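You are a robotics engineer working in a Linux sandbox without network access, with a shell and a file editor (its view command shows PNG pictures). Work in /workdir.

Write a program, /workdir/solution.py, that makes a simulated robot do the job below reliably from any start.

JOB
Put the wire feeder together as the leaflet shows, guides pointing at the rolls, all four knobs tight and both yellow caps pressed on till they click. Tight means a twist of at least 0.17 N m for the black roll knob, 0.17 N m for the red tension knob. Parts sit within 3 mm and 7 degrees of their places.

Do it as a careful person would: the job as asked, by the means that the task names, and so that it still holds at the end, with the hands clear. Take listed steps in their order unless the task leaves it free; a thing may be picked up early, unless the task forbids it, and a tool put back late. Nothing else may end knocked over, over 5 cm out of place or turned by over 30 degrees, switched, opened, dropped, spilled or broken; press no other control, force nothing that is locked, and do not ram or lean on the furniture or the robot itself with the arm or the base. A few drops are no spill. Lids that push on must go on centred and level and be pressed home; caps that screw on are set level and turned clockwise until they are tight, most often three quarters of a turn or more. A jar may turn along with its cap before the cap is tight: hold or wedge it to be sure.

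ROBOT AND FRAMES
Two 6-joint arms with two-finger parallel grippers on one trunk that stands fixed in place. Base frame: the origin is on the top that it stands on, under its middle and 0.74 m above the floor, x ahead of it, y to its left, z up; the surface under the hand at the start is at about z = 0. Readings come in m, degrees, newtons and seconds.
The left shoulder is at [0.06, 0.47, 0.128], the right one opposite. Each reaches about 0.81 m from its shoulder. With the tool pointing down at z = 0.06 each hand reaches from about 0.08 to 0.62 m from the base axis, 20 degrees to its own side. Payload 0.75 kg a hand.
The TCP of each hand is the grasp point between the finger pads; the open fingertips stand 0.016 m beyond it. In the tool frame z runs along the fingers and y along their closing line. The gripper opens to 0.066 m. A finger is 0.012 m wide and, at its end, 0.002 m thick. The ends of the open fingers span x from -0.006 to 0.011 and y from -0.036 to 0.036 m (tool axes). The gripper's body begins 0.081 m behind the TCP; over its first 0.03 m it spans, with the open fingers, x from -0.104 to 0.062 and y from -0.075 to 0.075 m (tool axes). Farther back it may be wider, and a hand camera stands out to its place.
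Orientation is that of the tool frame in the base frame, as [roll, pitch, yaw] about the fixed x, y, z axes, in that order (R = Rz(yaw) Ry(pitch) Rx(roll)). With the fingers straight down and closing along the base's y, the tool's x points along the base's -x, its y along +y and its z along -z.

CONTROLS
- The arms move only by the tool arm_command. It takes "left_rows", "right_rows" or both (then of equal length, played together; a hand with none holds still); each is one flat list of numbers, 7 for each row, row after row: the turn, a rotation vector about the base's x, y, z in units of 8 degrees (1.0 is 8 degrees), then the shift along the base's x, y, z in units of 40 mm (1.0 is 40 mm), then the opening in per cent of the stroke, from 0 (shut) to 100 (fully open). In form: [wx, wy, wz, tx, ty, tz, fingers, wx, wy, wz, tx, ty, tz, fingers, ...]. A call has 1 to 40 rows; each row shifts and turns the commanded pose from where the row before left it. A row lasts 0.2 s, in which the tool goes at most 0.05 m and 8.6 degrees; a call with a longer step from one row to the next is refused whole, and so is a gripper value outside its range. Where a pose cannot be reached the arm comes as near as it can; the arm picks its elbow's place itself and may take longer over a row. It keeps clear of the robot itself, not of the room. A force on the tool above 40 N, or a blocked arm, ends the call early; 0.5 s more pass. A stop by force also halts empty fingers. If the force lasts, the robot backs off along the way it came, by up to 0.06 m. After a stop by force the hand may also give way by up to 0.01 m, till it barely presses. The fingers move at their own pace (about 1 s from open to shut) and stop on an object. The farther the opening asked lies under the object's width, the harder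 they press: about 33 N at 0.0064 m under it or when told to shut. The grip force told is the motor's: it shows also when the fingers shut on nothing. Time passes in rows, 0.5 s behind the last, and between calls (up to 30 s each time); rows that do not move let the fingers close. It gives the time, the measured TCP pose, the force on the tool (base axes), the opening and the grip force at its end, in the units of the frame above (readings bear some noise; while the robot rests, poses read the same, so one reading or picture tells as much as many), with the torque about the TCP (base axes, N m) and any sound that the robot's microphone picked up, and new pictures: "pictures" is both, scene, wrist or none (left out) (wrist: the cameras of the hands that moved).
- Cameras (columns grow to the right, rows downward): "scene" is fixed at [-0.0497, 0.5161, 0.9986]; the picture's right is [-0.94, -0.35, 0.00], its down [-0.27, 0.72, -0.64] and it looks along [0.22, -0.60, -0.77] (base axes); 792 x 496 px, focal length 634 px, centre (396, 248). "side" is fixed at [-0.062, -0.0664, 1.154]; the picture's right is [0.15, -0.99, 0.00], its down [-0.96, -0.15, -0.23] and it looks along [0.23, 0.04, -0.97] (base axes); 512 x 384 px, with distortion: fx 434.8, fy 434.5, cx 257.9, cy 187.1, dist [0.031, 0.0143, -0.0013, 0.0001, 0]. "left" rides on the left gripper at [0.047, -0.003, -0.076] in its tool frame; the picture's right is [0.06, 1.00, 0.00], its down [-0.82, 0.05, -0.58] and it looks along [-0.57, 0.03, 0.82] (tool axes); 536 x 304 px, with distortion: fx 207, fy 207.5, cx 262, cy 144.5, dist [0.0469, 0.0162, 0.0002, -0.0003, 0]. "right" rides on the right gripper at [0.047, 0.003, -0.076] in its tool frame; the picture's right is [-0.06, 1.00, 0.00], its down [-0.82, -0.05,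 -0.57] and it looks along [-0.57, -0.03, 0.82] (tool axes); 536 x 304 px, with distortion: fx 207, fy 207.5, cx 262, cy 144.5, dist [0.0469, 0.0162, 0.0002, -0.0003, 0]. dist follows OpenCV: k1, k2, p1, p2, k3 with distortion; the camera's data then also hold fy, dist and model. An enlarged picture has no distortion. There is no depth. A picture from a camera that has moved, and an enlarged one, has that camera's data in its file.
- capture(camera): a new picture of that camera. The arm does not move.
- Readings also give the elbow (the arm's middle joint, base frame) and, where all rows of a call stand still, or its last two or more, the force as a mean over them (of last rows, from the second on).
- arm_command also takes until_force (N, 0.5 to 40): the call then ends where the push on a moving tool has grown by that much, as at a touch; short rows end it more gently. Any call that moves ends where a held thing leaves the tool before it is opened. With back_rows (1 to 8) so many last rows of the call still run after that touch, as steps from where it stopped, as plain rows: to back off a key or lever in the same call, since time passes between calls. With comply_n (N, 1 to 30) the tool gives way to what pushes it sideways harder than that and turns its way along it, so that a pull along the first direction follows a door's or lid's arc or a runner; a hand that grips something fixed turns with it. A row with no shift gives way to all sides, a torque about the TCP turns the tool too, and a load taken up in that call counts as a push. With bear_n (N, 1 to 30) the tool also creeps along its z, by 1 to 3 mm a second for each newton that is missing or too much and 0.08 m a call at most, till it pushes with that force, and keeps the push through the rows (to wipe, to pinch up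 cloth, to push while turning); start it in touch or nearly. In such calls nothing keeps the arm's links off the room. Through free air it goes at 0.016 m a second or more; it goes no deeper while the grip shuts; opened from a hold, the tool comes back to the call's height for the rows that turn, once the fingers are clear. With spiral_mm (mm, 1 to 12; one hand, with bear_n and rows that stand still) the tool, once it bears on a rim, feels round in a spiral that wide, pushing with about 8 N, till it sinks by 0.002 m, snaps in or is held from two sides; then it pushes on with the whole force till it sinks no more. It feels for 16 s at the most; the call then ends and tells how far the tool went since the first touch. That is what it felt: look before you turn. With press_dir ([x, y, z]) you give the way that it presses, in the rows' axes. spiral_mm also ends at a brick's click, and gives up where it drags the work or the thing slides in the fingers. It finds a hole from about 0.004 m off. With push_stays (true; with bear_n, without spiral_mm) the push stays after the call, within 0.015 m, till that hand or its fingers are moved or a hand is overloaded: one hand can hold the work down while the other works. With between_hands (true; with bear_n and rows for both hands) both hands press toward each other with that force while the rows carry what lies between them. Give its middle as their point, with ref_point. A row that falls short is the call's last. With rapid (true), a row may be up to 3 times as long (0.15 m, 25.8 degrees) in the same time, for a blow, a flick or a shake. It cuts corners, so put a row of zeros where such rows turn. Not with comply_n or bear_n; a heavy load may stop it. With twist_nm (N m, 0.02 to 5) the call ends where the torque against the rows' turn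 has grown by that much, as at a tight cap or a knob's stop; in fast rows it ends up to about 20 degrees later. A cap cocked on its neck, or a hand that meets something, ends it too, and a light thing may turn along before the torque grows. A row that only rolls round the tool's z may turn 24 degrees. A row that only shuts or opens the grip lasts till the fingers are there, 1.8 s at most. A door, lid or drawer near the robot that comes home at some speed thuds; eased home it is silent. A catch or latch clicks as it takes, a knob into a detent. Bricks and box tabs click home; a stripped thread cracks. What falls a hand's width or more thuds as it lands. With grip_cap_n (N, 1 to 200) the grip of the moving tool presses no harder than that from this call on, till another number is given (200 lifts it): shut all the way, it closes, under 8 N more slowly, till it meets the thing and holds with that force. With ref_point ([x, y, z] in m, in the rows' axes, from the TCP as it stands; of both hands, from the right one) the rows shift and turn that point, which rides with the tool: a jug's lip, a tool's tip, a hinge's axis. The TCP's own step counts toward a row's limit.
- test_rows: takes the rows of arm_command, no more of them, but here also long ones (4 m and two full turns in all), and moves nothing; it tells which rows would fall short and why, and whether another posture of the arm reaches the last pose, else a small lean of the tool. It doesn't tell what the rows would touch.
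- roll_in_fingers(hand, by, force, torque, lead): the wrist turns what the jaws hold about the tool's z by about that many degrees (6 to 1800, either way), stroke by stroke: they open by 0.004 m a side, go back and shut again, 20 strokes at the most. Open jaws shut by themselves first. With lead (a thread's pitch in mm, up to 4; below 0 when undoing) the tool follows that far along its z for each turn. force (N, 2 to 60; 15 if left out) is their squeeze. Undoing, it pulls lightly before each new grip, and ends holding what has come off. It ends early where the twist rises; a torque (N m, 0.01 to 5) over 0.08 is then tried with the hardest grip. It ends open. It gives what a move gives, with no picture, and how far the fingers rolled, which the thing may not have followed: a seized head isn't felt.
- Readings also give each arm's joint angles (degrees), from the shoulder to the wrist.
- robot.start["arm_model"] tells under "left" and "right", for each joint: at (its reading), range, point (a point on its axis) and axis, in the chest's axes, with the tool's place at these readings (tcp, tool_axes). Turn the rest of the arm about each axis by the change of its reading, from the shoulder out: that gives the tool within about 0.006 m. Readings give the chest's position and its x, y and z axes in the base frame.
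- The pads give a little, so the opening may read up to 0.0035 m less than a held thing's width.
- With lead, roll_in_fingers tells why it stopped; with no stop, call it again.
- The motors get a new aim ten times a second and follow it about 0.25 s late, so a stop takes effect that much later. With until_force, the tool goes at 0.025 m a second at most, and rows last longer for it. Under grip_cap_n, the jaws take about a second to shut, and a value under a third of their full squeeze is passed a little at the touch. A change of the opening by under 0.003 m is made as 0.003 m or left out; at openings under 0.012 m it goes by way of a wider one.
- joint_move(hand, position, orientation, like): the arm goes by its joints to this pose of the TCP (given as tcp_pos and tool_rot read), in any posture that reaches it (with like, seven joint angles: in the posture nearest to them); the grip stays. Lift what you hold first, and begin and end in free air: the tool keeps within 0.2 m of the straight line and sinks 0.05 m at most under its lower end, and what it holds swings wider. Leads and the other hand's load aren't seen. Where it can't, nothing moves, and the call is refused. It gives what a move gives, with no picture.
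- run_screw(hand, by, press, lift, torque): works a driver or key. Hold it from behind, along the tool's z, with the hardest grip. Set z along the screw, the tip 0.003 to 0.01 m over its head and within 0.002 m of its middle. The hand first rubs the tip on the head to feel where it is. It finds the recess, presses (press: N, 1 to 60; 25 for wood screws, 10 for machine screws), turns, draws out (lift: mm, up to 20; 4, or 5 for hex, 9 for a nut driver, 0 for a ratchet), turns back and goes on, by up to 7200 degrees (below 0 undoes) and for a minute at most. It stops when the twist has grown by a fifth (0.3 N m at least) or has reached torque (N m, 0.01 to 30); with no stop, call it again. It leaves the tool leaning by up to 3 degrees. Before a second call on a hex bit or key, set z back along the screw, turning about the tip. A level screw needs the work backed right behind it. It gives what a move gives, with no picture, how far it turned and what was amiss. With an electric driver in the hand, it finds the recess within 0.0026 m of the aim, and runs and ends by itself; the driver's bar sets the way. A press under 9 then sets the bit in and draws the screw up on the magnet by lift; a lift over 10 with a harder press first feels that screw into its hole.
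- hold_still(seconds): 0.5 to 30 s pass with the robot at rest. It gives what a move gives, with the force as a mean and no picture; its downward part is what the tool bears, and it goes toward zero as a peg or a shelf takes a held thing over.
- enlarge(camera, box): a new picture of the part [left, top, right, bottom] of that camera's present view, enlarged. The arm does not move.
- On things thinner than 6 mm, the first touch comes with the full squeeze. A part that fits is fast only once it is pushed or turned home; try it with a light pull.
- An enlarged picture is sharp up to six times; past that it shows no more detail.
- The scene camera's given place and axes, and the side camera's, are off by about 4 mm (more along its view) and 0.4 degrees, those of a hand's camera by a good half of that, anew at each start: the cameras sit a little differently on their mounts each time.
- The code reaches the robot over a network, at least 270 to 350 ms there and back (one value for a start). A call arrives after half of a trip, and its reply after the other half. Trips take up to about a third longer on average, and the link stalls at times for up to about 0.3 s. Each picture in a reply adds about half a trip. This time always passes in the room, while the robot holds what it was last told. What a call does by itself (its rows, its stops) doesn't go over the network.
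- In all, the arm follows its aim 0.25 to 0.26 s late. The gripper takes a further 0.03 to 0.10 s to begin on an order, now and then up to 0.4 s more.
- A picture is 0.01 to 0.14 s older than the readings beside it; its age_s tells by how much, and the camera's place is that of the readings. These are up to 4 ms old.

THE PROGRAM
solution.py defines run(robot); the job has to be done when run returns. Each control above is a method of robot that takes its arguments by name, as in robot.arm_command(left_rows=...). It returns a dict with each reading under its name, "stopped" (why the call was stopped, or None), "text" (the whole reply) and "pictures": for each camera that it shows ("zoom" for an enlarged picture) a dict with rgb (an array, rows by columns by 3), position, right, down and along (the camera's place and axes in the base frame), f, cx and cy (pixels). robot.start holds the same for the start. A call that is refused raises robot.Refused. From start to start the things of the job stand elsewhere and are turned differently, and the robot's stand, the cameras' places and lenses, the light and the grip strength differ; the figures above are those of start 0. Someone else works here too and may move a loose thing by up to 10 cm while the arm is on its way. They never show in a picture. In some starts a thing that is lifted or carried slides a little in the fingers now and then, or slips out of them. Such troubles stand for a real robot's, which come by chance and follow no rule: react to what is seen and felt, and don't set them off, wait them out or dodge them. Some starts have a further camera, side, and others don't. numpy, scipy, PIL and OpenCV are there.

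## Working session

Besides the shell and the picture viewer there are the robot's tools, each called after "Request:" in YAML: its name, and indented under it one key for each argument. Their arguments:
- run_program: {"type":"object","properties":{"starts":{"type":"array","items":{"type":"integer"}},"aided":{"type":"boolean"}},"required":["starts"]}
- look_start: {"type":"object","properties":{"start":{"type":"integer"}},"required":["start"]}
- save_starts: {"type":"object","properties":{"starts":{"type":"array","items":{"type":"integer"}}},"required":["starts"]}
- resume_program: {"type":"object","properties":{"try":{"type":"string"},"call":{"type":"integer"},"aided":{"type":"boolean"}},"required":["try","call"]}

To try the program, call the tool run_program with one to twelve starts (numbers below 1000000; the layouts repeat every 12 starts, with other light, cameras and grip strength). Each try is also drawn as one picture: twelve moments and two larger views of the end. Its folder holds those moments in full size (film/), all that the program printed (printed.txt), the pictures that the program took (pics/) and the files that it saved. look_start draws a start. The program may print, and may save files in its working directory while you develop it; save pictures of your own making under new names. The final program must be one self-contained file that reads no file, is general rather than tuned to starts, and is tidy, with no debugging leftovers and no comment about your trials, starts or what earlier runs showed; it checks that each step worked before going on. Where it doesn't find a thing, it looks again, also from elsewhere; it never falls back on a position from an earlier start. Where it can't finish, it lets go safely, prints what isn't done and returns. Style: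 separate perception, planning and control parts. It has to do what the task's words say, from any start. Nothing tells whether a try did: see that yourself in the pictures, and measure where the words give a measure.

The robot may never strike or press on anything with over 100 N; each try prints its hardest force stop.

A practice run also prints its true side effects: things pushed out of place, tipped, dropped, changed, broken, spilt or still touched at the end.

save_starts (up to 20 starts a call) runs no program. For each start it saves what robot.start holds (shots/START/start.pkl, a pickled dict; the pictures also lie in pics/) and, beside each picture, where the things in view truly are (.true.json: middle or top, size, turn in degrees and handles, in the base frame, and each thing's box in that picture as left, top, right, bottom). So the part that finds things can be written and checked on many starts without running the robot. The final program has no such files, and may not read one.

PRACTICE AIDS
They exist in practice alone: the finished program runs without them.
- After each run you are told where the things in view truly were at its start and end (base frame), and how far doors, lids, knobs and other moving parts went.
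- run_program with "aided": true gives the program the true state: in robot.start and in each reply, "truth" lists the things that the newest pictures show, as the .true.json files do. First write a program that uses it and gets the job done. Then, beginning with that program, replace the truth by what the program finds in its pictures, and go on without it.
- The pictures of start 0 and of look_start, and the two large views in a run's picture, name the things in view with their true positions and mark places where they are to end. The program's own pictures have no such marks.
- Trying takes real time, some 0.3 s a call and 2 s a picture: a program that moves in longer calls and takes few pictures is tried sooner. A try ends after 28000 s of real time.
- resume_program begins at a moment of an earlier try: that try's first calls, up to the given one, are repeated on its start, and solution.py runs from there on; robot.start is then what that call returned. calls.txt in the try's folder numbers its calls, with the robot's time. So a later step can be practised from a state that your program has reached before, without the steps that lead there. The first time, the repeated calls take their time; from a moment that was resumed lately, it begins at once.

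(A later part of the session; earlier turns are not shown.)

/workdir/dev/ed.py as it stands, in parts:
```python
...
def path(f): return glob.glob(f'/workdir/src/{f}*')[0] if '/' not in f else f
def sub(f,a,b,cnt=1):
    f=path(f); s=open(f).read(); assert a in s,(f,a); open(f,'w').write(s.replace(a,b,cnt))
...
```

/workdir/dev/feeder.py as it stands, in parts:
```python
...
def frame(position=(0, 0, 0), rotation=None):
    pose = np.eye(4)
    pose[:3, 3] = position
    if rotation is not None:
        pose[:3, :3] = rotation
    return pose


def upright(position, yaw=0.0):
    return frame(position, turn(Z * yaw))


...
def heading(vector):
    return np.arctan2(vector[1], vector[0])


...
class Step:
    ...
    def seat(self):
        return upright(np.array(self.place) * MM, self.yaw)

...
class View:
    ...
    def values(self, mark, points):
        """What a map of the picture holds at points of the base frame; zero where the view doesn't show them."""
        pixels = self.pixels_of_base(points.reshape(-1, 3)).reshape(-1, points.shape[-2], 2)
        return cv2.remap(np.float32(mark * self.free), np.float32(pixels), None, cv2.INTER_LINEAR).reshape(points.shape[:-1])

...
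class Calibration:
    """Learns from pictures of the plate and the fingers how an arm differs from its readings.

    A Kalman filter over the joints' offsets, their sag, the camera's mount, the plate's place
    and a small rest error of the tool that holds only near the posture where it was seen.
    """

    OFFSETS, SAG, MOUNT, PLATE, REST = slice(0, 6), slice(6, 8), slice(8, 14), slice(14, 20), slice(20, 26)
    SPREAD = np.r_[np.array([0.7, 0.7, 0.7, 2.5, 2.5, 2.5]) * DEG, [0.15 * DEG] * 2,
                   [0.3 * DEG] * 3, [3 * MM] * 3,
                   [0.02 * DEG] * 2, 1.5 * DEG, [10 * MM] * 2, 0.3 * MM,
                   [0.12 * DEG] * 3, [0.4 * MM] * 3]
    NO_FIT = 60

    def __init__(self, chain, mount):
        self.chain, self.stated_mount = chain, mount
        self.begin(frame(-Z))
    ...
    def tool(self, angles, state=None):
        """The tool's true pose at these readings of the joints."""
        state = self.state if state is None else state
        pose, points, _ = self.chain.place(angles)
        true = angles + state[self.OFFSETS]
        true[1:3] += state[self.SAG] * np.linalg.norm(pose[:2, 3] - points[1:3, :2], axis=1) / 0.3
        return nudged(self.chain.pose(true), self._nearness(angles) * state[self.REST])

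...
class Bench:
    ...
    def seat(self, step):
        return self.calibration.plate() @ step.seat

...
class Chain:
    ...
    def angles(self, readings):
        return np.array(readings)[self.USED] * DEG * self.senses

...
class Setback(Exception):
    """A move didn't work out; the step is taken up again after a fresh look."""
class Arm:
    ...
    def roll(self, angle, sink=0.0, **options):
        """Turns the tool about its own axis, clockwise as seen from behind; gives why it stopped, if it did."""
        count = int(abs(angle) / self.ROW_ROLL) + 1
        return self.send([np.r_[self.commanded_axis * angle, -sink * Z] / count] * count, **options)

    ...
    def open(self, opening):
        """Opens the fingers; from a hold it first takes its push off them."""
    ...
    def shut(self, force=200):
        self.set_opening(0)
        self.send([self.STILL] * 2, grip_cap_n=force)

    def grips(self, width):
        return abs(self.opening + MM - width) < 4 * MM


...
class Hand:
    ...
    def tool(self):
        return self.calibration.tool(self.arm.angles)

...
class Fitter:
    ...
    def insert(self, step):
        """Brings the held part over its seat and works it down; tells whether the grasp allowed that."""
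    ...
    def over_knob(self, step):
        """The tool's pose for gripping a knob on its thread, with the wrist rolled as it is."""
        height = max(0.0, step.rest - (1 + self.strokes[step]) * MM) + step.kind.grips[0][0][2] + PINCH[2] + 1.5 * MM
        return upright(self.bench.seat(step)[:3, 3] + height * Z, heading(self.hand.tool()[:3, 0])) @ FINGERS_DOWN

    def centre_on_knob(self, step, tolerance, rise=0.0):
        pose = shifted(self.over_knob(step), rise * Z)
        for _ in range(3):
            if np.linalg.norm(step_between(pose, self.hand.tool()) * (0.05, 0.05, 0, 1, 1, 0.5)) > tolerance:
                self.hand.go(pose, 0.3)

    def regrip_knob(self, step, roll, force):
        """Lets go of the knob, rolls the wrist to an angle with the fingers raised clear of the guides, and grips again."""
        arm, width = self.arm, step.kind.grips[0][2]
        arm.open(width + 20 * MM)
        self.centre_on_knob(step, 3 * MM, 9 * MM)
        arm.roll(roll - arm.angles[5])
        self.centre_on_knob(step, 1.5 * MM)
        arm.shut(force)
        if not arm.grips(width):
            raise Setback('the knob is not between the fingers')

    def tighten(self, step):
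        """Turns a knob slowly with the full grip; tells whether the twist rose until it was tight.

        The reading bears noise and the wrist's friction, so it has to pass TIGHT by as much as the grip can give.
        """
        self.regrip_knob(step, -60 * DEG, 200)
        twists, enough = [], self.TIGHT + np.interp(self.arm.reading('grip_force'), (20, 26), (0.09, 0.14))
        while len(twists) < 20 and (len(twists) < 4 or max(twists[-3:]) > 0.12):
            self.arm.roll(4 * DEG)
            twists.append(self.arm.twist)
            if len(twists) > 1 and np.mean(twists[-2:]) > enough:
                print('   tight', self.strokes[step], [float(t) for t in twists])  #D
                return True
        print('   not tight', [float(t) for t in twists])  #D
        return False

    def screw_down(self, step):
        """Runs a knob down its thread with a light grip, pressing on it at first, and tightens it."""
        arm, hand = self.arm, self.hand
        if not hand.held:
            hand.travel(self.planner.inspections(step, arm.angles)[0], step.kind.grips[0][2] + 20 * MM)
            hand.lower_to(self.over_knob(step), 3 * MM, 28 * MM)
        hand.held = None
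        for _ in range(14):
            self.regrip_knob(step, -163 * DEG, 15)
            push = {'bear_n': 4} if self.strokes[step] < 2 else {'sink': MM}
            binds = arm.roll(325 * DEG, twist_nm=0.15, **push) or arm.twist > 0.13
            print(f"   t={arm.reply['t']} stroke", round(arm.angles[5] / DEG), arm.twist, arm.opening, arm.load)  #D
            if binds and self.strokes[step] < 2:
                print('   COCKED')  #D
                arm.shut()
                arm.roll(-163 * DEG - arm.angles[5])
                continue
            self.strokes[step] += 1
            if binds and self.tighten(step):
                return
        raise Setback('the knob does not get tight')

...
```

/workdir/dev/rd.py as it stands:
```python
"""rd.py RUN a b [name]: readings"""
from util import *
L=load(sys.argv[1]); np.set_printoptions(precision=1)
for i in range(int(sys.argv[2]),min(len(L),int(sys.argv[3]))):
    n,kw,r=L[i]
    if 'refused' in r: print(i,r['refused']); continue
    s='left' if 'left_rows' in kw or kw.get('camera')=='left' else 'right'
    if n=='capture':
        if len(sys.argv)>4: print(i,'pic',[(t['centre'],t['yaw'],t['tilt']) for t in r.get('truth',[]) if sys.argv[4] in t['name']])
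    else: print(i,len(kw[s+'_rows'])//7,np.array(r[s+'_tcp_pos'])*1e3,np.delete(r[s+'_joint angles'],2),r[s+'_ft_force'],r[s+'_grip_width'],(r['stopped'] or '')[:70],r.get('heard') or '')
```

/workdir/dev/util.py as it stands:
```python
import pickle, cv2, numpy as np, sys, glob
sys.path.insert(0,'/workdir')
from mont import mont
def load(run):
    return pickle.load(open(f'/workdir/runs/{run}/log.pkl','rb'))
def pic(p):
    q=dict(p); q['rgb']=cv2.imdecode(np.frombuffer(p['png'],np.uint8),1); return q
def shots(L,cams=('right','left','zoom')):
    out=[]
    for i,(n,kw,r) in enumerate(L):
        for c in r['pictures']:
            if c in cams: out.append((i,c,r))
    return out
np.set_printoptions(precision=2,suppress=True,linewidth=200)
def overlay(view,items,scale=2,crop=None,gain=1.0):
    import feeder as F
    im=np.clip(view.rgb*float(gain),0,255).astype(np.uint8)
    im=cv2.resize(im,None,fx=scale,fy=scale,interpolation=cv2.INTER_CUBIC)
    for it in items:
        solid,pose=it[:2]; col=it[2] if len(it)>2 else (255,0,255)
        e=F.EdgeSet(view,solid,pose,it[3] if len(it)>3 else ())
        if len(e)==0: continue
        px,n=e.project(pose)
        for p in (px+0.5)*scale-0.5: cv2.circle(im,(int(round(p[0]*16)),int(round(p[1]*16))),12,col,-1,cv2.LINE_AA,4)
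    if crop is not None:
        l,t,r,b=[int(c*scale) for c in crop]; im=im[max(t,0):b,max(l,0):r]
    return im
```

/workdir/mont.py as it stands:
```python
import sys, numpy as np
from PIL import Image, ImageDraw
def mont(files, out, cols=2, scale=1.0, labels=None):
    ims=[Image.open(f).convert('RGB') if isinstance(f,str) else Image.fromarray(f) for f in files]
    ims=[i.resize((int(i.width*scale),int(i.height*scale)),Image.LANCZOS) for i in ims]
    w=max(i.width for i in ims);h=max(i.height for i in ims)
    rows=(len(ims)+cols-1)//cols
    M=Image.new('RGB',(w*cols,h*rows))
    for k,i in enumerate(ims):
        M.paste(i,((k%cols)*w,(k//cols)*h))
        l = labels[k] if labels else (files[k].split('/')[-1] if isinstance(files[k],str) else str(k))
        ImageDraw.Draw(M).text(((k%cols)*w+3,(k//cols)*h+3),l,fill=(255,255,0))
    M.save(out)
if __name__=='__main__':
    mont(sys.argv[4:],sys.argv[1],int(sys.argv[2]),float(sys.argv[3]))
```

```bash
cd /workdir/dev; awk '/===== black roll knob \(outlet/,/===== pressure arm \(inlet/' ../runs/028_start146/out.txt | head -75; python3 rd.py 028_start146 244 300 black
```

```text
===== black roll knob (outlet side) call 244
   no fit 0.0 0
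   again black roll knob 0.11 0.94 0.89 0.68 [ 0.6 -1.7  0. ]
  grasp [404.9 179.8  18. ] lean 48 q [62.3 59.7 36.4 -3.6 34.4  5.6] open 49.0 cost 5.72
   t=509.4 miss [-0.4  0.6  0.3] [-4.1  0.1 -9.1] F [ 3.3  7.1 -0.7]
   t=511.0 miss [0.1 0.1 0.1] [1.4 0.4 2.1] F [ 3.4  5.  -0.1]
   t=513.5 miss [ 0.3 -0.4 -0.3] [ 2.1 -2.   5.5] F [2.1 2.7 0.4]
   t=515.2 miss [ 0.5 -0.1 -0.1] [0.7 1.1 2.5] F [ -5.7 -10.1   0.7]
   width 22.8 33.3
   t=518.7 miss [-1.1  0.8  0.5] [ -1.8  -0.4 -10.1] F [-0.6  0.3 -2.9]
   no fit 0.0 0
   held 0.76 129 [-0.1  0.9  0. ] [-1.8  0.   0.1]
  set down at [ 105. -160.    0.] 0.0
   fit 0.84 256 chi2 6.0 [-0.1 -0.1  0.4] [0.3 0.5 0.4]
   held 0.62 129 [ 0.1 -0.4 -0. ] [ 0.2 -0.1 -0.4]
   t=529.0 miss [ 0.2 -0.1 -0.2] [ 0.  -0.6  0.5] F [-1.5  0.5  1.2]
   t=531.1 miss [-0.1 -0.   0.2] [1.2 0.3 0.9] F [-0.6  1.5  1.2]
   down [1.7 0.9 1.5]
   t=537.6 miss [-0.6 -0.2  0.3] [ 1.5  0.  -3.3] F [ 0.8 -0.4 -2.6]
   fit 0.77 314 chi2 1.0 [-0.2  0.1  0.1] [-0.  -0.1  0.1]
   no fit 0.0 0
   again black roll knob 0.14 1.0 0.57 0.4 [-1.1  0.3  0. ]
   again black roll knob 0.13 1.0 0.32 0.0 [  8.3 -12.6   0. ]
   FORGET black roll knob [ 384.1 -329.7    9. ]
  grasp [ 424.5 -336.5   19.5] lean 0 q [ 19.7  13.2 105.5  -0.2  59.9  36.1] open 49.0 cost 1.09
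   t=549.6 miss [ 0.4 -0.   0.2] [-0.4  1.7  0.6] F [0.2 0.5 2.1]
   >> None | stopped in row 7 (right hand): the force on the tool changed by as much as was asked; the commanded pose now lies on the row's line, as far along as the tool got
black roll knob (outlet side): stopped in row 7 (right hand): the force on the tool changed by as much as was asked; the commanded pose now lies on the row's line, as far along as the tool got
  SETBACK at call 267
   t=554.8 miss [-0.2  0.6  0.1] [ 1.2  0.1 -3.3] F [ 0.4 -0.1 -4.5]
   no fit 0.0 0
===== black roll knob (outlet side) call 271
   no fit 0.0 0
   again black roll knob 0.14 1.0 0.53 0.48 [-0.5 -0.2  0. ]
   again yellow cap 0.19 1.0 0.83 0.56 [0.1 2.5 0. ]
  grasp [ 423.  -337.8   19.5] lean 0 q [ 19.7  12.8 106.   -0.2  59.7  96.1] open 49.0 cost 0.26
   t=565.2 miss [-0.4  0.4  0.6] [-1.2  0.5 -2.9] F [0.6 0.2 1.9]
   >> None | stopped in row 6 (right hand): the force on the tool changed by as much as was asked; the commanded pose now lies on the row's line, as far along as the tool got
black roll knob (outlet side): stopped in row 6 (right hand): the force on the tool changed by as much as was asked; the commanded pose now lies on the row's line, as far along as the tool got
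  SETBACK at call 275
   t=570.3 miss [-0.5  0.6 -0.1] [ 1.   0.1 -3. ] F [-0.2  0.4 -2.9]
   no fit 0.0 0
===== black roll knob (outlet side) call 279
   no fit 0.77 13
   again black roll knob 0.14 1.0 0.45 0.53 [0.6 5.8 0. ]
  grasp [ 423.2 -329.    19.5] lean 0 q [ 20.1  12.8 106.   -0.3  59.7 -68.4] open 49.0 cost 0.55
   t=583.1 miss [-0.2  0.1 -0.5] [-0.  -0.5  1.3] F [0.8 0.7 2.2]
   >> None | stopped in row 7 (right hand): the force on the tool changed by as much as was asked; the commanded pose now lies on the row's line, as far along as the tool got
black roll knob (outlet side): stopped in row 7 (right hand): the force on the tool changed by as much as was asked; the commanded pose now lies on the row's line, as far along as the tool got
  SETBACK at call 283
   t=588.3 miss [-0.2  0.5  0. ] [ 0.8  0.6 -3.6] F [ 0.1  0.7 -2.8]
   fit 0.77 105 chi2 8.1 [ 0.3 -0.1 -0.1] [ 0.3 -1.6  1.2]
===== black roll knob (outlet side) call 287
   fit 0.76 233 chi2 1.7 [-0.2 -0.  -0.1] [ 0.6  0.3 -0.4]
   again black roll knob 0.14 1.0 0.26 0.49 [2.2 1.  0. ]
   FORGET black roll knob [ 423.2 -330.5    9. ]
   again yellow cap 0.19 1.0 0.81 0.76 [-2.   2.8  0. ]
   NEW pressure arm 0.13 0.89 0.92 0.72 [ 413.3 -339.5   11.5] 0
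  GONE
   no fit 0.0 0
   again black roll knob 0.14 1.0 0.81 0.5 [-1.2 -0.3  0. ]
  grasp [ 104.1 -159.8   19.5] lean 0 q [  81.4    0.8  122.5   -0.3   55.2 -112.2] open 49.0 cost 0.13
   t=604.7 miss [ 0.1 -0.2 -0. ] [0.5 0.  0.8] F [1.4 0.2 1.7]
   t=606.9 miss [-0.1 -0.1 -0.1] [-0.7  0.6 -0.1] F [0.5 0.7 0.6]
   width 23.5 33.0
   t=610.4 miss [-0.1  0.1  0.1] [ 0.6  0.8 -0.3] F [ 0.3 -0.3 -3.4]
   no fit 0.0 0
   held 0.5 171 [ 0.3  0.4 -0. ] [-0.  -0.2 -0.7]
   fit 0.84 56 chi2 0.2 [-0.  0. -0.] [-0.1  0.2  0.1]
   held 0.57 167 [ 0.1 -0.1 -0. ] [-0.1  0.1  0.3]
   t=616.4 miss [0.1 0.3 0.1] [-0.4  1.   1.2] F [0.  0.7 2. ]
   t=618.3 miss [-0.1  0.  -0.1] [ 0.6 -2.3 -1.6] F [0.7 0.7 1.7]
   t=620.1 miss [-0.1 -0.1 -0.1] [1.3 0.2 1.3] F [-0.4 -0.3 -3.7]
   t=621.9 miss [-0.2 -0.2  0.1] [-1.4  0.7 -1.5] F [-0.1 -0.3  1.7]
   t=623.8 miss [0.  0.1 0.2] [ 0.3  0.6 -0.1] F [-0.1  1.2  2.5]
244 pic [([0.25, -0.125, 0.064], -97.0, 0), ([0.416, 0.18, 0.009], -52.0, 0)]
245 13 [411.8 181.2  57. ] [62.6 61.2 34.9 -6.2 35.3  7.6] [-4.2, -8.9, 0.3] 0.049  
246 pic [([0.25, -0.125, 0.064], -97.0, 0), ([0.416, 0.18, 0.009], -52.0, 0)]
247 4 [406.9 181.1  37. ] [62.4 61.4 38.4 -3.4 31.5  5.6] [3.3, 7.1, -0.7] 0.049  
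248 4 [412.3 181.2  45.3] [62.  61.3 37.3 -3.2 31.8  5.2] [3.4, 5.0, -0.1] 0.049  
249 7 [413.  179.   29.7] [62.1 61.6 40.  -4.5 28.6  6.4] [2.1, 2.7, 0.4] 0.049  
250 4 [411.6 182.   26.7] [62.2 62.6 38.6 -3.9 29.   6.1] [-5.7, -10.1, 0.7] 0.049  
251 2 [412.  182.9  26.9] [62.2 62.8 38.3 -4.4 29.   6.7] [1.9, 3.5, 0.9] 0.0228  
252 5 [409.8 181.5  58.7] [62.2 60.9 35.2 -2.9 35.2  5. ] [-0.6, 0.3, -2.9] 0.0228  
253 pic [([0.25, -0.125, 0.064], -97.0, 0), ([0.414, 0.18, 0.042], -51.0, 1)]
254 24 [  99.4 -150.6   82.9] [109.8  11.4 120.7 -48.2  76.8 134.8] [-0.4, 1.0, 1.5] 0.0228  
255 pic [([0.25, -0.125, 0.064], -97.0, 0), ([0.11, -0.157, 0.072], -112.0, 4)]
256 7 [ 101.  -156.1   37.6] [109.   15.2 124.8 -49.3  68.3 141.4] [-1.5, 0.5, 1.2] 0.0228  
257 6 [ 102.1 -155.3   22.9] [108.7  17.5 125.2 -50.3  66.2 143.1] [-0.6, 1.5, 1.2] 0.0228  
258 5 [ 102.5 -154.8   19.4] [108.8  18.2 125.3 -51.   65.8 143.9] [-2.7, -0.7, 9.1] 0.0228  
259 2 [ 102.7 -154.7   19.4] [108.8  18.2 125.4 -51.1  65.8 144. ] [-0.9, 2.2, 5.5] 0.0228  
260 1 [ 103.1 -156.6   18.1] [108.5  18.2 125.4 -50.4  65.8 143.8] [-0.1, 0.4, 0.3] 0.0439  
261 7 [ 104.4 -154.5   71.6] [108.6  10.2 123.6 -48.5  72.2 135.5] [0.8, -0.4, -2.6] 0.0439  
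262 1 [ 104.3 -154.2   72.3] [108.6  10.2 123.5 -48.5  72.3 135.5] [0.6, -1.1, -3.6] 0.0656  
263 pic [([0.25, -0.125, 0.064], -97.0, 0), ([0.114, -0.161, 0.009], -111.0, 0)]
264 21 [ 425.1 -334.1   59.3] [ 20.3  13.3 106.1   0.4  60.3  36.7] [0.9, 0.4, 2.2] 0.0486  
265 pic [([0.25, -0.125, 0.064], -97.0, 0), ([0.114, -0.161, 0.009], -111.0, 0)]
266 4 [ 430.5 -335.7   43.5] [ 19.9  14.9 107.3   0.2  56.3  35.9] [0.2, 0.5, 2.1] 0.0486  
267 7 [ 432.8 -337.2   34.4] [ 19.8  16.  107.6  -0.3  54.7  36.9] [-1.3, -0.6, 1.7] 0.0486 stopped in row 7 (right hand): the force on the tool changed by as muc 
268 1 [ 432.8 -337.1   34.5] [ 19.8  16.  107.6  -0.3  54.7  36.8] [-0.9, -0.2, 0.2] 0.049  
269 6 [ 433.9 -337.1   81.3] [ 19.8  12.2 103.   -0.4  63.7  36.7] [0.4, -0.1, -4.5] 0.0486  
270 1 [ 433.9 -336.8   83. ] [ 19.8  12.1 102.8  -0.4  64.1  36.8] [0.2, 0.0, -3.1] 0.0656  
271 pic [([0.25, -0.125, 0.064], -97.0, 0), ([0.114, -0.161, 0.009], -111.0, 0)]
272 10 [ 430.  -338.4   66.3] [ 19.9  12.3 106.   -0.9  59.8  97.1] [1.5, 0.2, 2.0] 0.0486  
273 pic [([0.25, -0.125, 0.064], -97.0, 0), ([0.114, -0.161, 0.009], -111.0, 0)]
274 5 [ 428.1 -338.1   40. ] [ 19.9  15.1 107.7  -0.4  56.2  95.9] [0.6, 0.2, 1.9] 0.0486  
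275 7 [ 429.5 -338.8   34.3] [ 19.7  15.5 108.3  -0.3  54.6  95.8] [0.0, 0.3, 3.4] 0.0486 stopped in row 6 (right hand): the force on the tool changed by as muc 
276 1 [ 429.6 -338.8   34.4] [ 19.7  15.5 108.3  -0.3  54.6  95.8] [0.1, 0.8, -0.2] 0.0486  
277 6 [ 430.5 -338.8   81.5] [ 19.7  11.7 103.6  -0.5  63.8  96. ] [-0.2, 0.4, -2.9] 0.0486  
278 1 [ 430.9 -338.4   82.7] [ 19.7  11.6 103.6  -0.5  63.8  96. ] [2.2, 0.4, -1.8] 0.0656  
279 pic [([0.25, -0.125, 0.064], -97.0, 0), ([0.114, -0.161, 0.009], -111.0, 0)]
280 23 [ 428.3 -336.4   61.9] [ 20.1  13.2 105.6  -0.4  60.5 -68.7] [0.9, -0.2, 1.3] 0.0486  
281 pic [([0.25, -0.125, 0.064], -97.0, 0), ([0.114, -0.161, 0.009], -111.0, 0)]
282 5 [ 429.5 -330.2   44.2] [ 20.9  15.1 106.7  -0.4  56.9 -67. ] [0.8, 0.7, 2.2] 0.0486  
283 7 [ 431.  -329.5   34.8] [ 20.8  15.9 107.6  -0.1  54.4 -67.8] [-0.2, 0.6, 0.6] 0.0486 stopped in row 7 (right hand): the force on the tool changed by as muc 
284 1 [ 430.3 -330.8   34.7] [ 20.8  16.  107.6  -0.4  54.7 -67.5] [-2.3, -0.9, -0.4] 0.0486  
285 6 [ 431.  -330.3   81.2] [ 20.8  12.  103.2  -0.4  63.5 -67.6] [0.1, 0.7, -2.8] 0.0486  
286 1 [ 431.4 -330.5   82.9] [ 20.8  11.8 103.2  -0.4  63.6 -67.6] [-0.2, -0.2, -2.2] 0.0656  
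287 pic [([0.25, -0.125, 0.064], -97.0, 0), ([0.114, -0.161, 0.009], -111.0, 0)]
288 8 [ 428.1 -329.6   62.9] [  20.9   13.2  105.5   -0.1   60.  -112.8] [1.3, 1.0, 2.3] 0.0486  
289 pic [([0.25, -0.125, 0.064], -97.0, 0), ([0.114, -0.161, 0.009], -111.0, 0)]
290 19 [ 111.2 -152.8   64.9] [  80.9    0.9  122.    -0.1   55.7 -112.9] [-0.6, 0.4, 2.3] 0.0486  
291 pic [([0.25, -0.125, 0.064], -97.0, 0), ([0.114, -0.161, 0.009], -111.0, 0)]
292 5 [ 107.8 -154.4   43.5] [  81.6    3.   124.2   -0.5   51.3 -111.8] [1.4, 0.2, 1.7] 0.0486  
293 7 [ 106.6 -153.7   20.5] [  81.8    6.1  125.6   -0.5   46.9 -111.5] [0.5, 0.7, 0.6] 0.0486  
294 2 [ 106.1 -153.4   20. ] [  81.8    6.2  125.7   -0.3   46.7 -111.7] [0.4, 0.1, 4.3] 0.0235  
295 5 [ 106.8 -152.8   61.8] [  81.7    1.1  122.3   -0.3   55.2 -111.9] [0.3, -0.3, -3.4] 0.0235  
296 pic [([0.25, -0.125, 0.064], -97.0, 0), ([0.114, -0.159, 0.051], -111.0, 0)]
297 8 [ 245.9 -207.1  118.5] [  54.8   -3.7  115.8   -0.1   66.7 -124.1] [-0.2, -0.1, -3.1] 0.0235  
298 pic [([0.25, -0.125, 0.064], -97.0, 0), ([0.25, -0.212, 0.109], -125.0, 0)]
299 4 [ 245.9 -208.3  101.3] [  54.5   -2.3  117.8    0.2   63.6 -124.7] [0.0, 0.7, 2.0] 0.0235  
```

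```bash
cd /workdir/dev; grep -n -E "NEW|FORGET|again (black|press)" ../runs/028_start146/out.txt | head -40; cat > s6.py <<'EOF'
from util import *
L=load(sys.argv[1]); ks=[int(a) for a in sys.argv[2:]]
mont([pic(list(L[k][2]['pictures'].values())[0])['rgb'] for k in ks],'/workdir/tmp/m.png',2 if len(ks)<5 else 3,1.0,[str(k) for k in ks])
EOF
python3 s6.py 028_start146 3 5 7 265 273 289; cat ../runs/02[1-8]_*/out.txt | grep -E "^   again" | python3 -c "
import sys,re,collections,numpy as np
D=collections.defaultdict(list)
for l in sys.stdin:
    m=re.match(r'\s+again ([a-z ]+) ([\d.]+) ([\d.]+) (-?[\d.]+) ([\d.]+)',l)
    if m and float(m[2])<0.15 and float(m[3])>0.85: D[m[1]].append((float(m[4]),float(m[5])))
for k,v in D.items():
    v=np.array(v); print(k,len(v),np.sort(v[:,0])[:14],np.sort(v.sum(1))[:14].round(2),np.median(v,0))
"
```

```text
21:   NEW white guide 0.34 1.0 0.9 0.76 [197.5   1.4  14.9] 0
22:   NEW blue guide 0.42 1.0 0.83 0.76 [278.6 110.8  14.9] 0
23:   NEW red tension knob 0.4 1.0 0.85 0.75 [ 244.4 -421.5   16. ] 0
24:   NEW red tension knob 0.36 1.0 0.85 0.75 [ 266.5 -351.1   16. ] 0
25:   NEW brass guide 0.39 1.0 0.82 0.59 [415.2 -92.1  14.9] 0
26:   NEW black roll knob 0.43 0.72 0.68 0.71 [ 428.7 -333.5    9. ] 0
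27:   again black roll knob 0.35 1.0 0.49 0.57 [-0.4  1.6  0. ]
28:   NEW yellow cap 0.38 1.0 0.85 0.62 [ 447.8 -424.4    8. ] 0
29:   NEW black roll knob 0.44 1.0 0.65 0.77 [375.8   7.9   9. ] 0
30:   again black roll knob 0.36 1.0 0.74 0.76 [0.4 1.3 0. ]
31:   NEW drive roll 0.43 1.0 0.96 0.76 [196.   99.5   6.8] 0
32:   NEW drive roll 0.42 1.0 0.96 0.73 [381.3  80.5   6.8] 0
33:   again black roll knob 0.32 1.0 0.76 0.76 [-0.  -1.6  0. ]
34:   NEW pressure arm 0.37 0.91 0.98 0.77 [ 131.3 -326.3   11.5] 0
35:   NEW yellow cap 0.44 1.0 0.74 0.72 [ 330.  -418.9    8. ] 0
45:   again black roll knob 0.29 1.0 0.6 0.6 [-4.1 -4.6  0. ]
50:   again black roll knob 0.28 1.0 0.85 0.68 [-0.2  0.1  0. ]
52:   NEW black roll knob 0.38 1.0 0.65 0.77 [410.2 184.5   9. ] 0
72:   again pressure arm 0.34 1.0 0.96 0.69 [-2.6  0.2  0. ]
73:   NEW black roll knob 0.32 0.71 0.67 0.42 [ 384.1 -329.7    9. ] 0
141:   again black roll knob 0.35 1.0 0.69 0.76 [-2.6  0.6  0. ]
196:   again black roll knob 0.2 1.0 0.78 0.77 [-0.8  0.6  0. ]
240:   again black roll knob 0.13 1.0 0.85 0.39 [-3.2  0.6  0. ]
303:   again black roll knob 0.11 0.94 0.89 0.68 [ 0.6 -1.7  0. ]
322:   again black roll knob 0.14 1.0 0.57 0.4 [-1.1  0.3  0. ]
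323:   again black roll knob 0.13 1.0 0.32 0.0 [  8.3 -12.6   0. ]
324:   FORGET black roll knob [ 384.1 -329.7    9. ]
334:   again black roll knob 0.14 1.0 0.53 0.48 [-0.5 -0.2  0. ]
345:   again black roll knob 0.14 1.0 0.45 0.53 [0.6 5.8 0. ]
355:   again black roll knob 0.14 1.0 0.26 0.49 [2.2 1.  0. ]
356:   FORGET black roll knob [ 423.2 -330.5    9. ]
358:   NEW pressure arm 0.13 0.89 0.92 0.72 [ 413.3 -339.5   11.5] 0
361:   again black roll knob 0.14 1.0 0.81 0.5 [-1.2 -0.3  0. ]
433:   again pressure arm 0.15 0.87 0.93 0.73 [0.4 0.2 0. ]
484:   again pressure arm 0.14 0.77 0.93 0.69 [0.  1.1 0. ]
white guide 62 [0.75 0.85 0.87 0.87 0.88 0.88 0.88 0.88 0.89 0.89 0.89 0.9  0.9  0.9 ] [1.37 1.56 1.57 1.58 1.58 1.59 1.59 1.6  1.61 1.61 1.61 1.61 1.62 1.62] [0.92  0.755]
brass guide 53 [0.75 0.79 0.82 0.83 0.84 0.84 0.85 0.86 0.86 0.86 0.86 0.87 0.87 0.87] [1.23 1.29 1.3  1.3  1.3  1.3  1.32 1.32 1.33 1.34 1.34 1.34 1.35 1.36] [0.89 0.52]
drive roll 101 [-0.    0.    0.01  0.86  0.88  0.88  0.88  0.88  0.88  0.89  0.89  0.89
  0.89  0.89] [0.01 0.02 0.18 1.44 1.45 1.47 1.49 1.49 1.5  1.51 1.51 1.51 1.52 1.53] [0.93 0.66]
black roll knob 136 [0.   0.26 0.32 0.45 0.53 0.57 0.65 0.68 0.7  0.72 0.75 0.76 0.77 0.78] [0.05 0.32 0.75 0.96 0.97 0.98 1.01 1.09 1.1  1.16 1.16 1.17 1.17 1.19] [0.85 0.52]
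yellow cap 82 [0.   0.62 0.71 0.72 0.72 0.74 0.78 0.79 0.83 0.83 0.83 0.83 0.85 0.85] [0.05 1.21 1.26 1.29 1.29 1.3  1.3  1.31 1.31 1.32 1.33 1.33 1.34 1.35] [0.89 0.59]
red tension knob 88 [0.   0.59 0.7  0.72 0.73 0.81 0.81 0.82 0.84 0.85 0.85 0.85 0.86 0.86] [0.02 1.2  1.23 1.24 1.25 1.32 1.32 1.34 1.36 1.36 1.37 1.38 1.39 1.4 ] [0.885 0.57 ]
blue guide 45 [0.68 0.76 0.84 0.84 0.84 0.84 0.85 0.85 0.85 0.86 0.86 0.86 0.87 0.87] [1.27 1.31 1.39 1.41 1.45 1.47 1.47 1.48 1.49 1.49 1.5  1.5  1.5  1.51] [0.88 0.67]
pressure arm 20 [0.   0.25 0.86 0.87 0.89 0.9  0.92 0.92 0.92 0.94 0.94 0.94 0.94 0.95] [0.02 0.25 1.47 1.49 1.54 1.55 1.56 1.58 1.6  1.62 1.63 1.66 1.66 1.68] [0.94 0.68]
```

View /workdir/tmp/m.png

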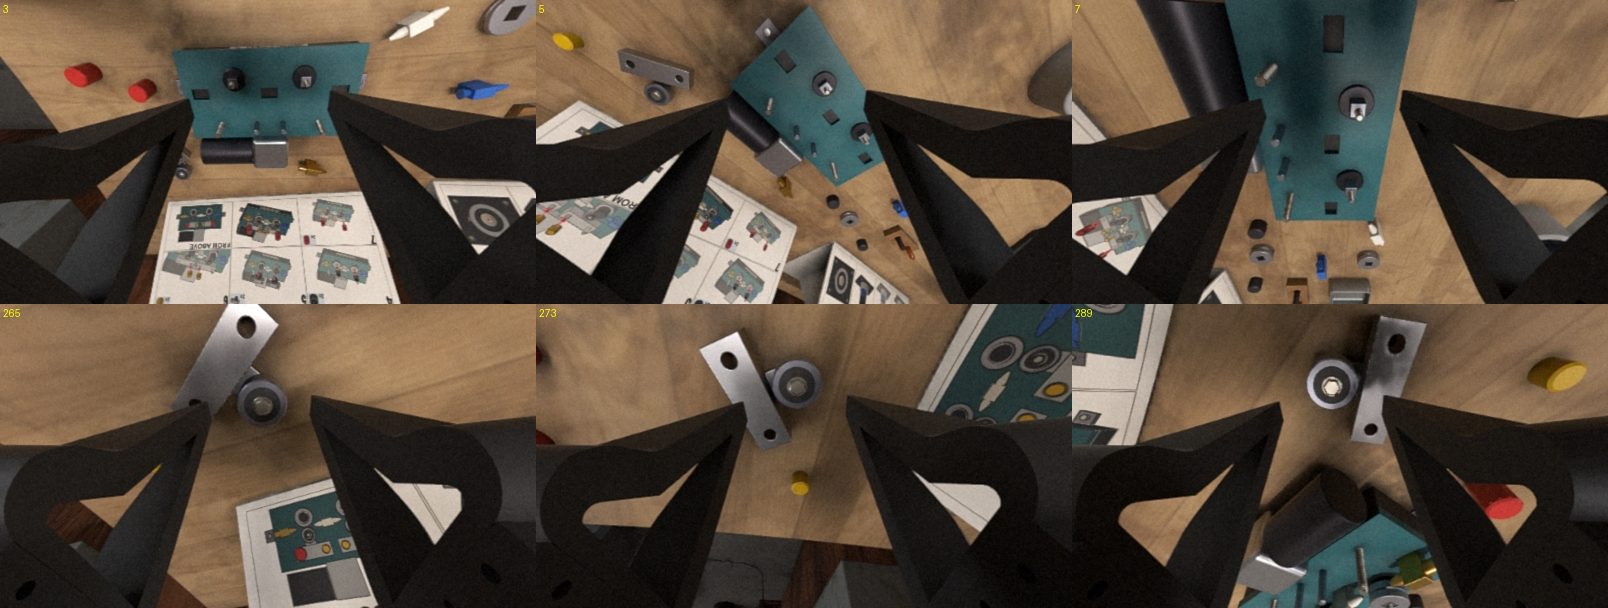

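```bash
cd /workdir/dev; cat ed.py; grep -n "but=\|but)" ../src/*.py; cat > /tmp/e.py <<'EOF'
import sys; sys.path.insert(0,'/workdir/dev')
from ed import *
# knob grip
sub('70','''        """The tool's pose for gripping a knob on its thread, with the wrist rolled as it is."""
        height = max(0.0, step.rest - (1 + self.strokes[step]) * MM) + step.kind.grips[0][0][2] + PINCH[2] + 1.5 * MM
        return upright(self.bench.seat(step)[:3, 3] + height * Z, heading(self.hand.tool()[:3, 0])) @ FINGERS_DOWN
''','''        """The tool's pose, with the wrist rolled as it is, that has a knob on its thread amid the pads, whose edges would squeeze it out."""
        height = max(0.0, step.rest - (1 + self.strokes[step]) * MM) + step.kind.grips[0][0][2] + PINCH[2] + 1.5 * MM
        return upright(self.bench.seat(step)[:3, 3] + height * Z, heading(self.hand.tool()[:3, 0])) @ FINGERS_DOWN @ frame(-PAD_MIDDLE)
''')
sub('70','''    def regrip_knob(self, step, roll, force):
        """Lets go of the knob, rolls the wrist to an angle with the fingers raised clear of the guides, and grips again."""
        arm, width = self.arm, step.kind.grips[0][2]
        arm.open(width + 20 * MM)
        self.centre_on_knob(step, 3 * MM, 9 * MM)
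        arm.roll(roll - arm.angles[5])
        self.centre_on_knob(step, 1.5 * MM)
        arm.shut(force)
        if not arm.grips(width):
            raise Setback('the knob is not between the fingers')
''','''    def check_knob(self, step):
        if not self.arm.grips(step.kind.grips[0][2]):
            raise Setback('the knob is not between the fingers')

    def regrip_knob(self, step, roll, force):
        """Lets go of the knob, rolls the wrist to an angle with the fingers raised clear of the guides, and grips again."""
        self.arm.open(step.kind.grips[0][2] + 20 * MM)
        self.centre_on_knob(step, 3 * MM, 9 * MM)
        self.arm.roll(roll - self.arm.angles[5])
        self.centre_on_knob(step, 1.5 * MM)
        self.arm.shut(force)
        self.check_knob(step)

    def turn_knob(self, step, angle, **options):
        """Turns the gripped knob about its own axis; gives why the turn stopped, if it did."""
        pivot = (self.bench.seat(step)[:3, 3] - self.hand.tool()[:3, 3]) * (1, 1, 0)
        stopped = self.arm.roll(angle, ref_point=pivot.tolist(), **options)
        self.check_knob(step)
        return stopped
''')
sub('70',"self.arm.roll(4 * DEG)","self.turn_knob(step, 4 * DEG)")
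sub('70',"binds = arm.roll(325 * DEG, twist_nm=0.15, **push)","binds = self.turn_knob(step, 325 * DEG, twist_nm=0.15, **push)")
sub('70',"                arm.roll(-163 * DEG - arm.angles[5])","                self.turn_knob(step, -163 * DEG - arm.angles[5])")
# joint prior
sub('40',"np.array([0.7, 0.7, 0.7, 2.5, 2.5, 2.5])","np.array([2.5, 0.7, 0.7, 2.5, 2.5, 2.5])")
EOF
python3 /tmp/e.py; grep -l "slipped\|shifted in" ../runs/*/out.txt ../runs/*/printed.txt | wc -l; for f in $(grep -l "slipped\|shifted in" ../runs/*/out.txt ../runs/*/printed.txt); do if ! grep -q FORCED $f; then echo $f $(grep "slipped\|shifted in" $f | cut -c1-40 | tr '\n' '|'); fi; done
```

```text
import glob
def path(f): return glob.glob(f'/workdir/src/{f}*')[0] if '/' not in f else f
def sub(f,a,b,cnt=1):
    f=path(f); s=open(f).read(); assert a in s,(f,a); open(f,'w').write(s.replace(a,b,cnt))
def between(f,a,b,new):
    f=path(f); s=open(f).read(); i=s.index(a); j=s.index(b,i) if b else len(s); open(f,'w').write(s[:i]+new+s[j:])
../src/45_bench.py:25:    def solids(self, but=None):
../src/45_bench.py:32:    def screens(self, view, but=None, margin=1.5 * MM):
../src/45_bench.py:33:        return [(shape, inverse(view.pose) @ pose, margin) for shape, pose in self.solids(but)]
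../src/45_bench.py:106:        patch = Patch(view, view.marks[kind.colour], middle, kind.shape.radius, PLATE_HEIGHT, self.solids(but=step))
../src/45_bench.py:134:        ahead, solids = carry(inverse(view.pose), part.middle), self.solids(but=part)
../src/55_planner.py:131:        solids = self.bench.solids(but=part)
../src/55_planner.py:164:        solids, best = self.bench.solids(but=part), None
38
../runs/013_start13/out.txt pressure arm (inlet side): the part has |
../runs/014_start24/out.txt black roll knob (outlet side): the part |yellow cap (inlet side): the part has sl|
../runs/014_start25/out.txt black roll knob (inlet side): the part h|pressure arm (outlet side): the part has|yellow cap (outlet side): the part has s|
../runs/014_start26/out.txt black roll knob (inlet side): the part h|
../runs/014_start28/out.txt pressure arm (inlet side): the part has |red tension knob (inlet side): the part |
../runs/014_start29/out.txt white guide (middle): the part has slipp|yellow cap (outlet side): the part has s|
../runs/014_start31/out.txt blue guide (inlet side): the part has sl|black roll knob (inlet side): the part h|pressure arm (outlet side): the part has|
../runs/014_start33/out.txt brass guide (outlet side): the part has |
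../runs/014_start34/out.txt black roll knob (outlet side): the part |pressure arm (inlet side): the part has |
../runs/019_start25/out.txt black roll knob (inlet side): the part h|pressure arm (inlet side): the part has |yellow cap (outlet side): the part has s|
../runs/019_start26/out.txt black roll knob (inlet side): the part h|yellow cap (inlet side): the part has sl|
../runs/019_start29/out.txt white guide (middle): the part has slipp|yellow cap (outlet side): the part has s|
../runs/019_start31/out.txt blue guide (inlet side): the part has sl|black roll knob (inlet side): the part h|pressure arm (outlet side): the part has|
../runs/019_start33/out.txt brass guide (outlet side): the part has |yellow cap (inlet side): the part has sl|
../runs/019_start45/out.txt drive roll (inlet side): the part has sl|black roll knob (inlet side): the part h|
../runs/019_start46/out.txt drive roll (outlet side): the part has s|yellow cap (inlet side): the part has sl|
../runs/019_start47/out.txt white guide (middle): the part has slipp|
../runs/019_start48/out.txt black roll knob (outlet side): the part |pressure arm (inlet side): the part has |
../runs/019_start51/out.txt black roll knob (inlet side): the part h|yellow cap (outlet side): the part has s|
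../runs/021_start110/out.txt red tension knob (outlet side): the part|
../runs/022_start108/out.txt white guide (middle): the part has slipp|drive roll (inlet side): the part has sl|pressure arm (inlet side): the part has |yellow cap (outlet side): the part has s|red tension knob (inlet side): the part |
../runs/022_start113/out.txt white guide (middle): the part has slipp|drive roll (outlet side): the part has s|pressure arm (inlet side): the part has |pressure arm (outlet side): the part has|red tension knob (outlet side): the part|
../runs/022_start118/out.txt white guide (middle): the part has slipp|brass guide (outlet side): the part has |black roll knob (outlet side): the part |red tension knob (inlet side): the part |red tension knob (outlet side): the part|
../runs/022_start119/out.txt blue guide (inlet side): the part has sl|white guide (middle): the part has slipp|drive roll (inlet side): the part has sl|pressure arm (inlet side): the part has |pressure arm (outlet side): the part has|
../runs/022_start121/out.txt white guide (middle): the part has slipp|black roll knob (outlet side): the part |pressure arm (inlet side): the part has |pressure arm (outlet side): the part has|red tension knob (inlet side): the part |
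../runs/022_start122/out.txt white guide (middle): the part has slipp|brass guide (outlet side): the part has |black roll knob (outlet side): the part |pressure arm (outlet side): the part has|red tension knob (inlet side): the part |
../runs/022_start123/out.txt blue guide (inlet side): the part has sl|brass guide (outlet side): the part has |pressure arm (inlet side): the part has |pressure arm (outlet side): the part has|yellow cap (inlet side): the part has sl|
../runs/022_start124/out.txt brass guide (outlet side): the part has |pressure arm (outlet side): the part has|yellow cap (inlet side): the part has sl|yellow cap (outlet side): the part has s|red tension knob (inlet side): the part |
../runs/022_start126/out.txt blue guide (inlet side): the part has sl|white guide (middle): the part has slipp|drive roll (outlet side): the part has s|black roll knob (inlet side): the part h|pressure arm (outlet side): the part has|yellow cap (inlet side): the part has sl|
../runs/022_start127/out.txt white guide (middle): the part has slipp|black roll knob (inlet side): the part h|yellow cap (outlet side): the part has s|red tension knob (inlet side): the part |red tension knob (outlet side): the part|
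../runs/020_start103/printed.txt white guide (middle): the part has slipp|pressure arm (outlet side): the part has|
../runs/020_start107/printed.txt drive roll (inlet side): the part has sl|
../runs/020_start108/printed.txt brass guide (outlet side): the part has |
../runs/020_start110/printed.txt drive roll (outlet side): the part has s|drive roll (outlet side): the part has s|
../runs/020_start111/printed.txt drive roll (outlet side): the part has s|
../runs/023_start132/printed.txt drive roll (outlet side): the part has s|
../runs/027_start149/printed.txt red tension knob (outlet side): the part|
../runs/027_start152/printed.txt drive roll (outlet side): the part has s|
```

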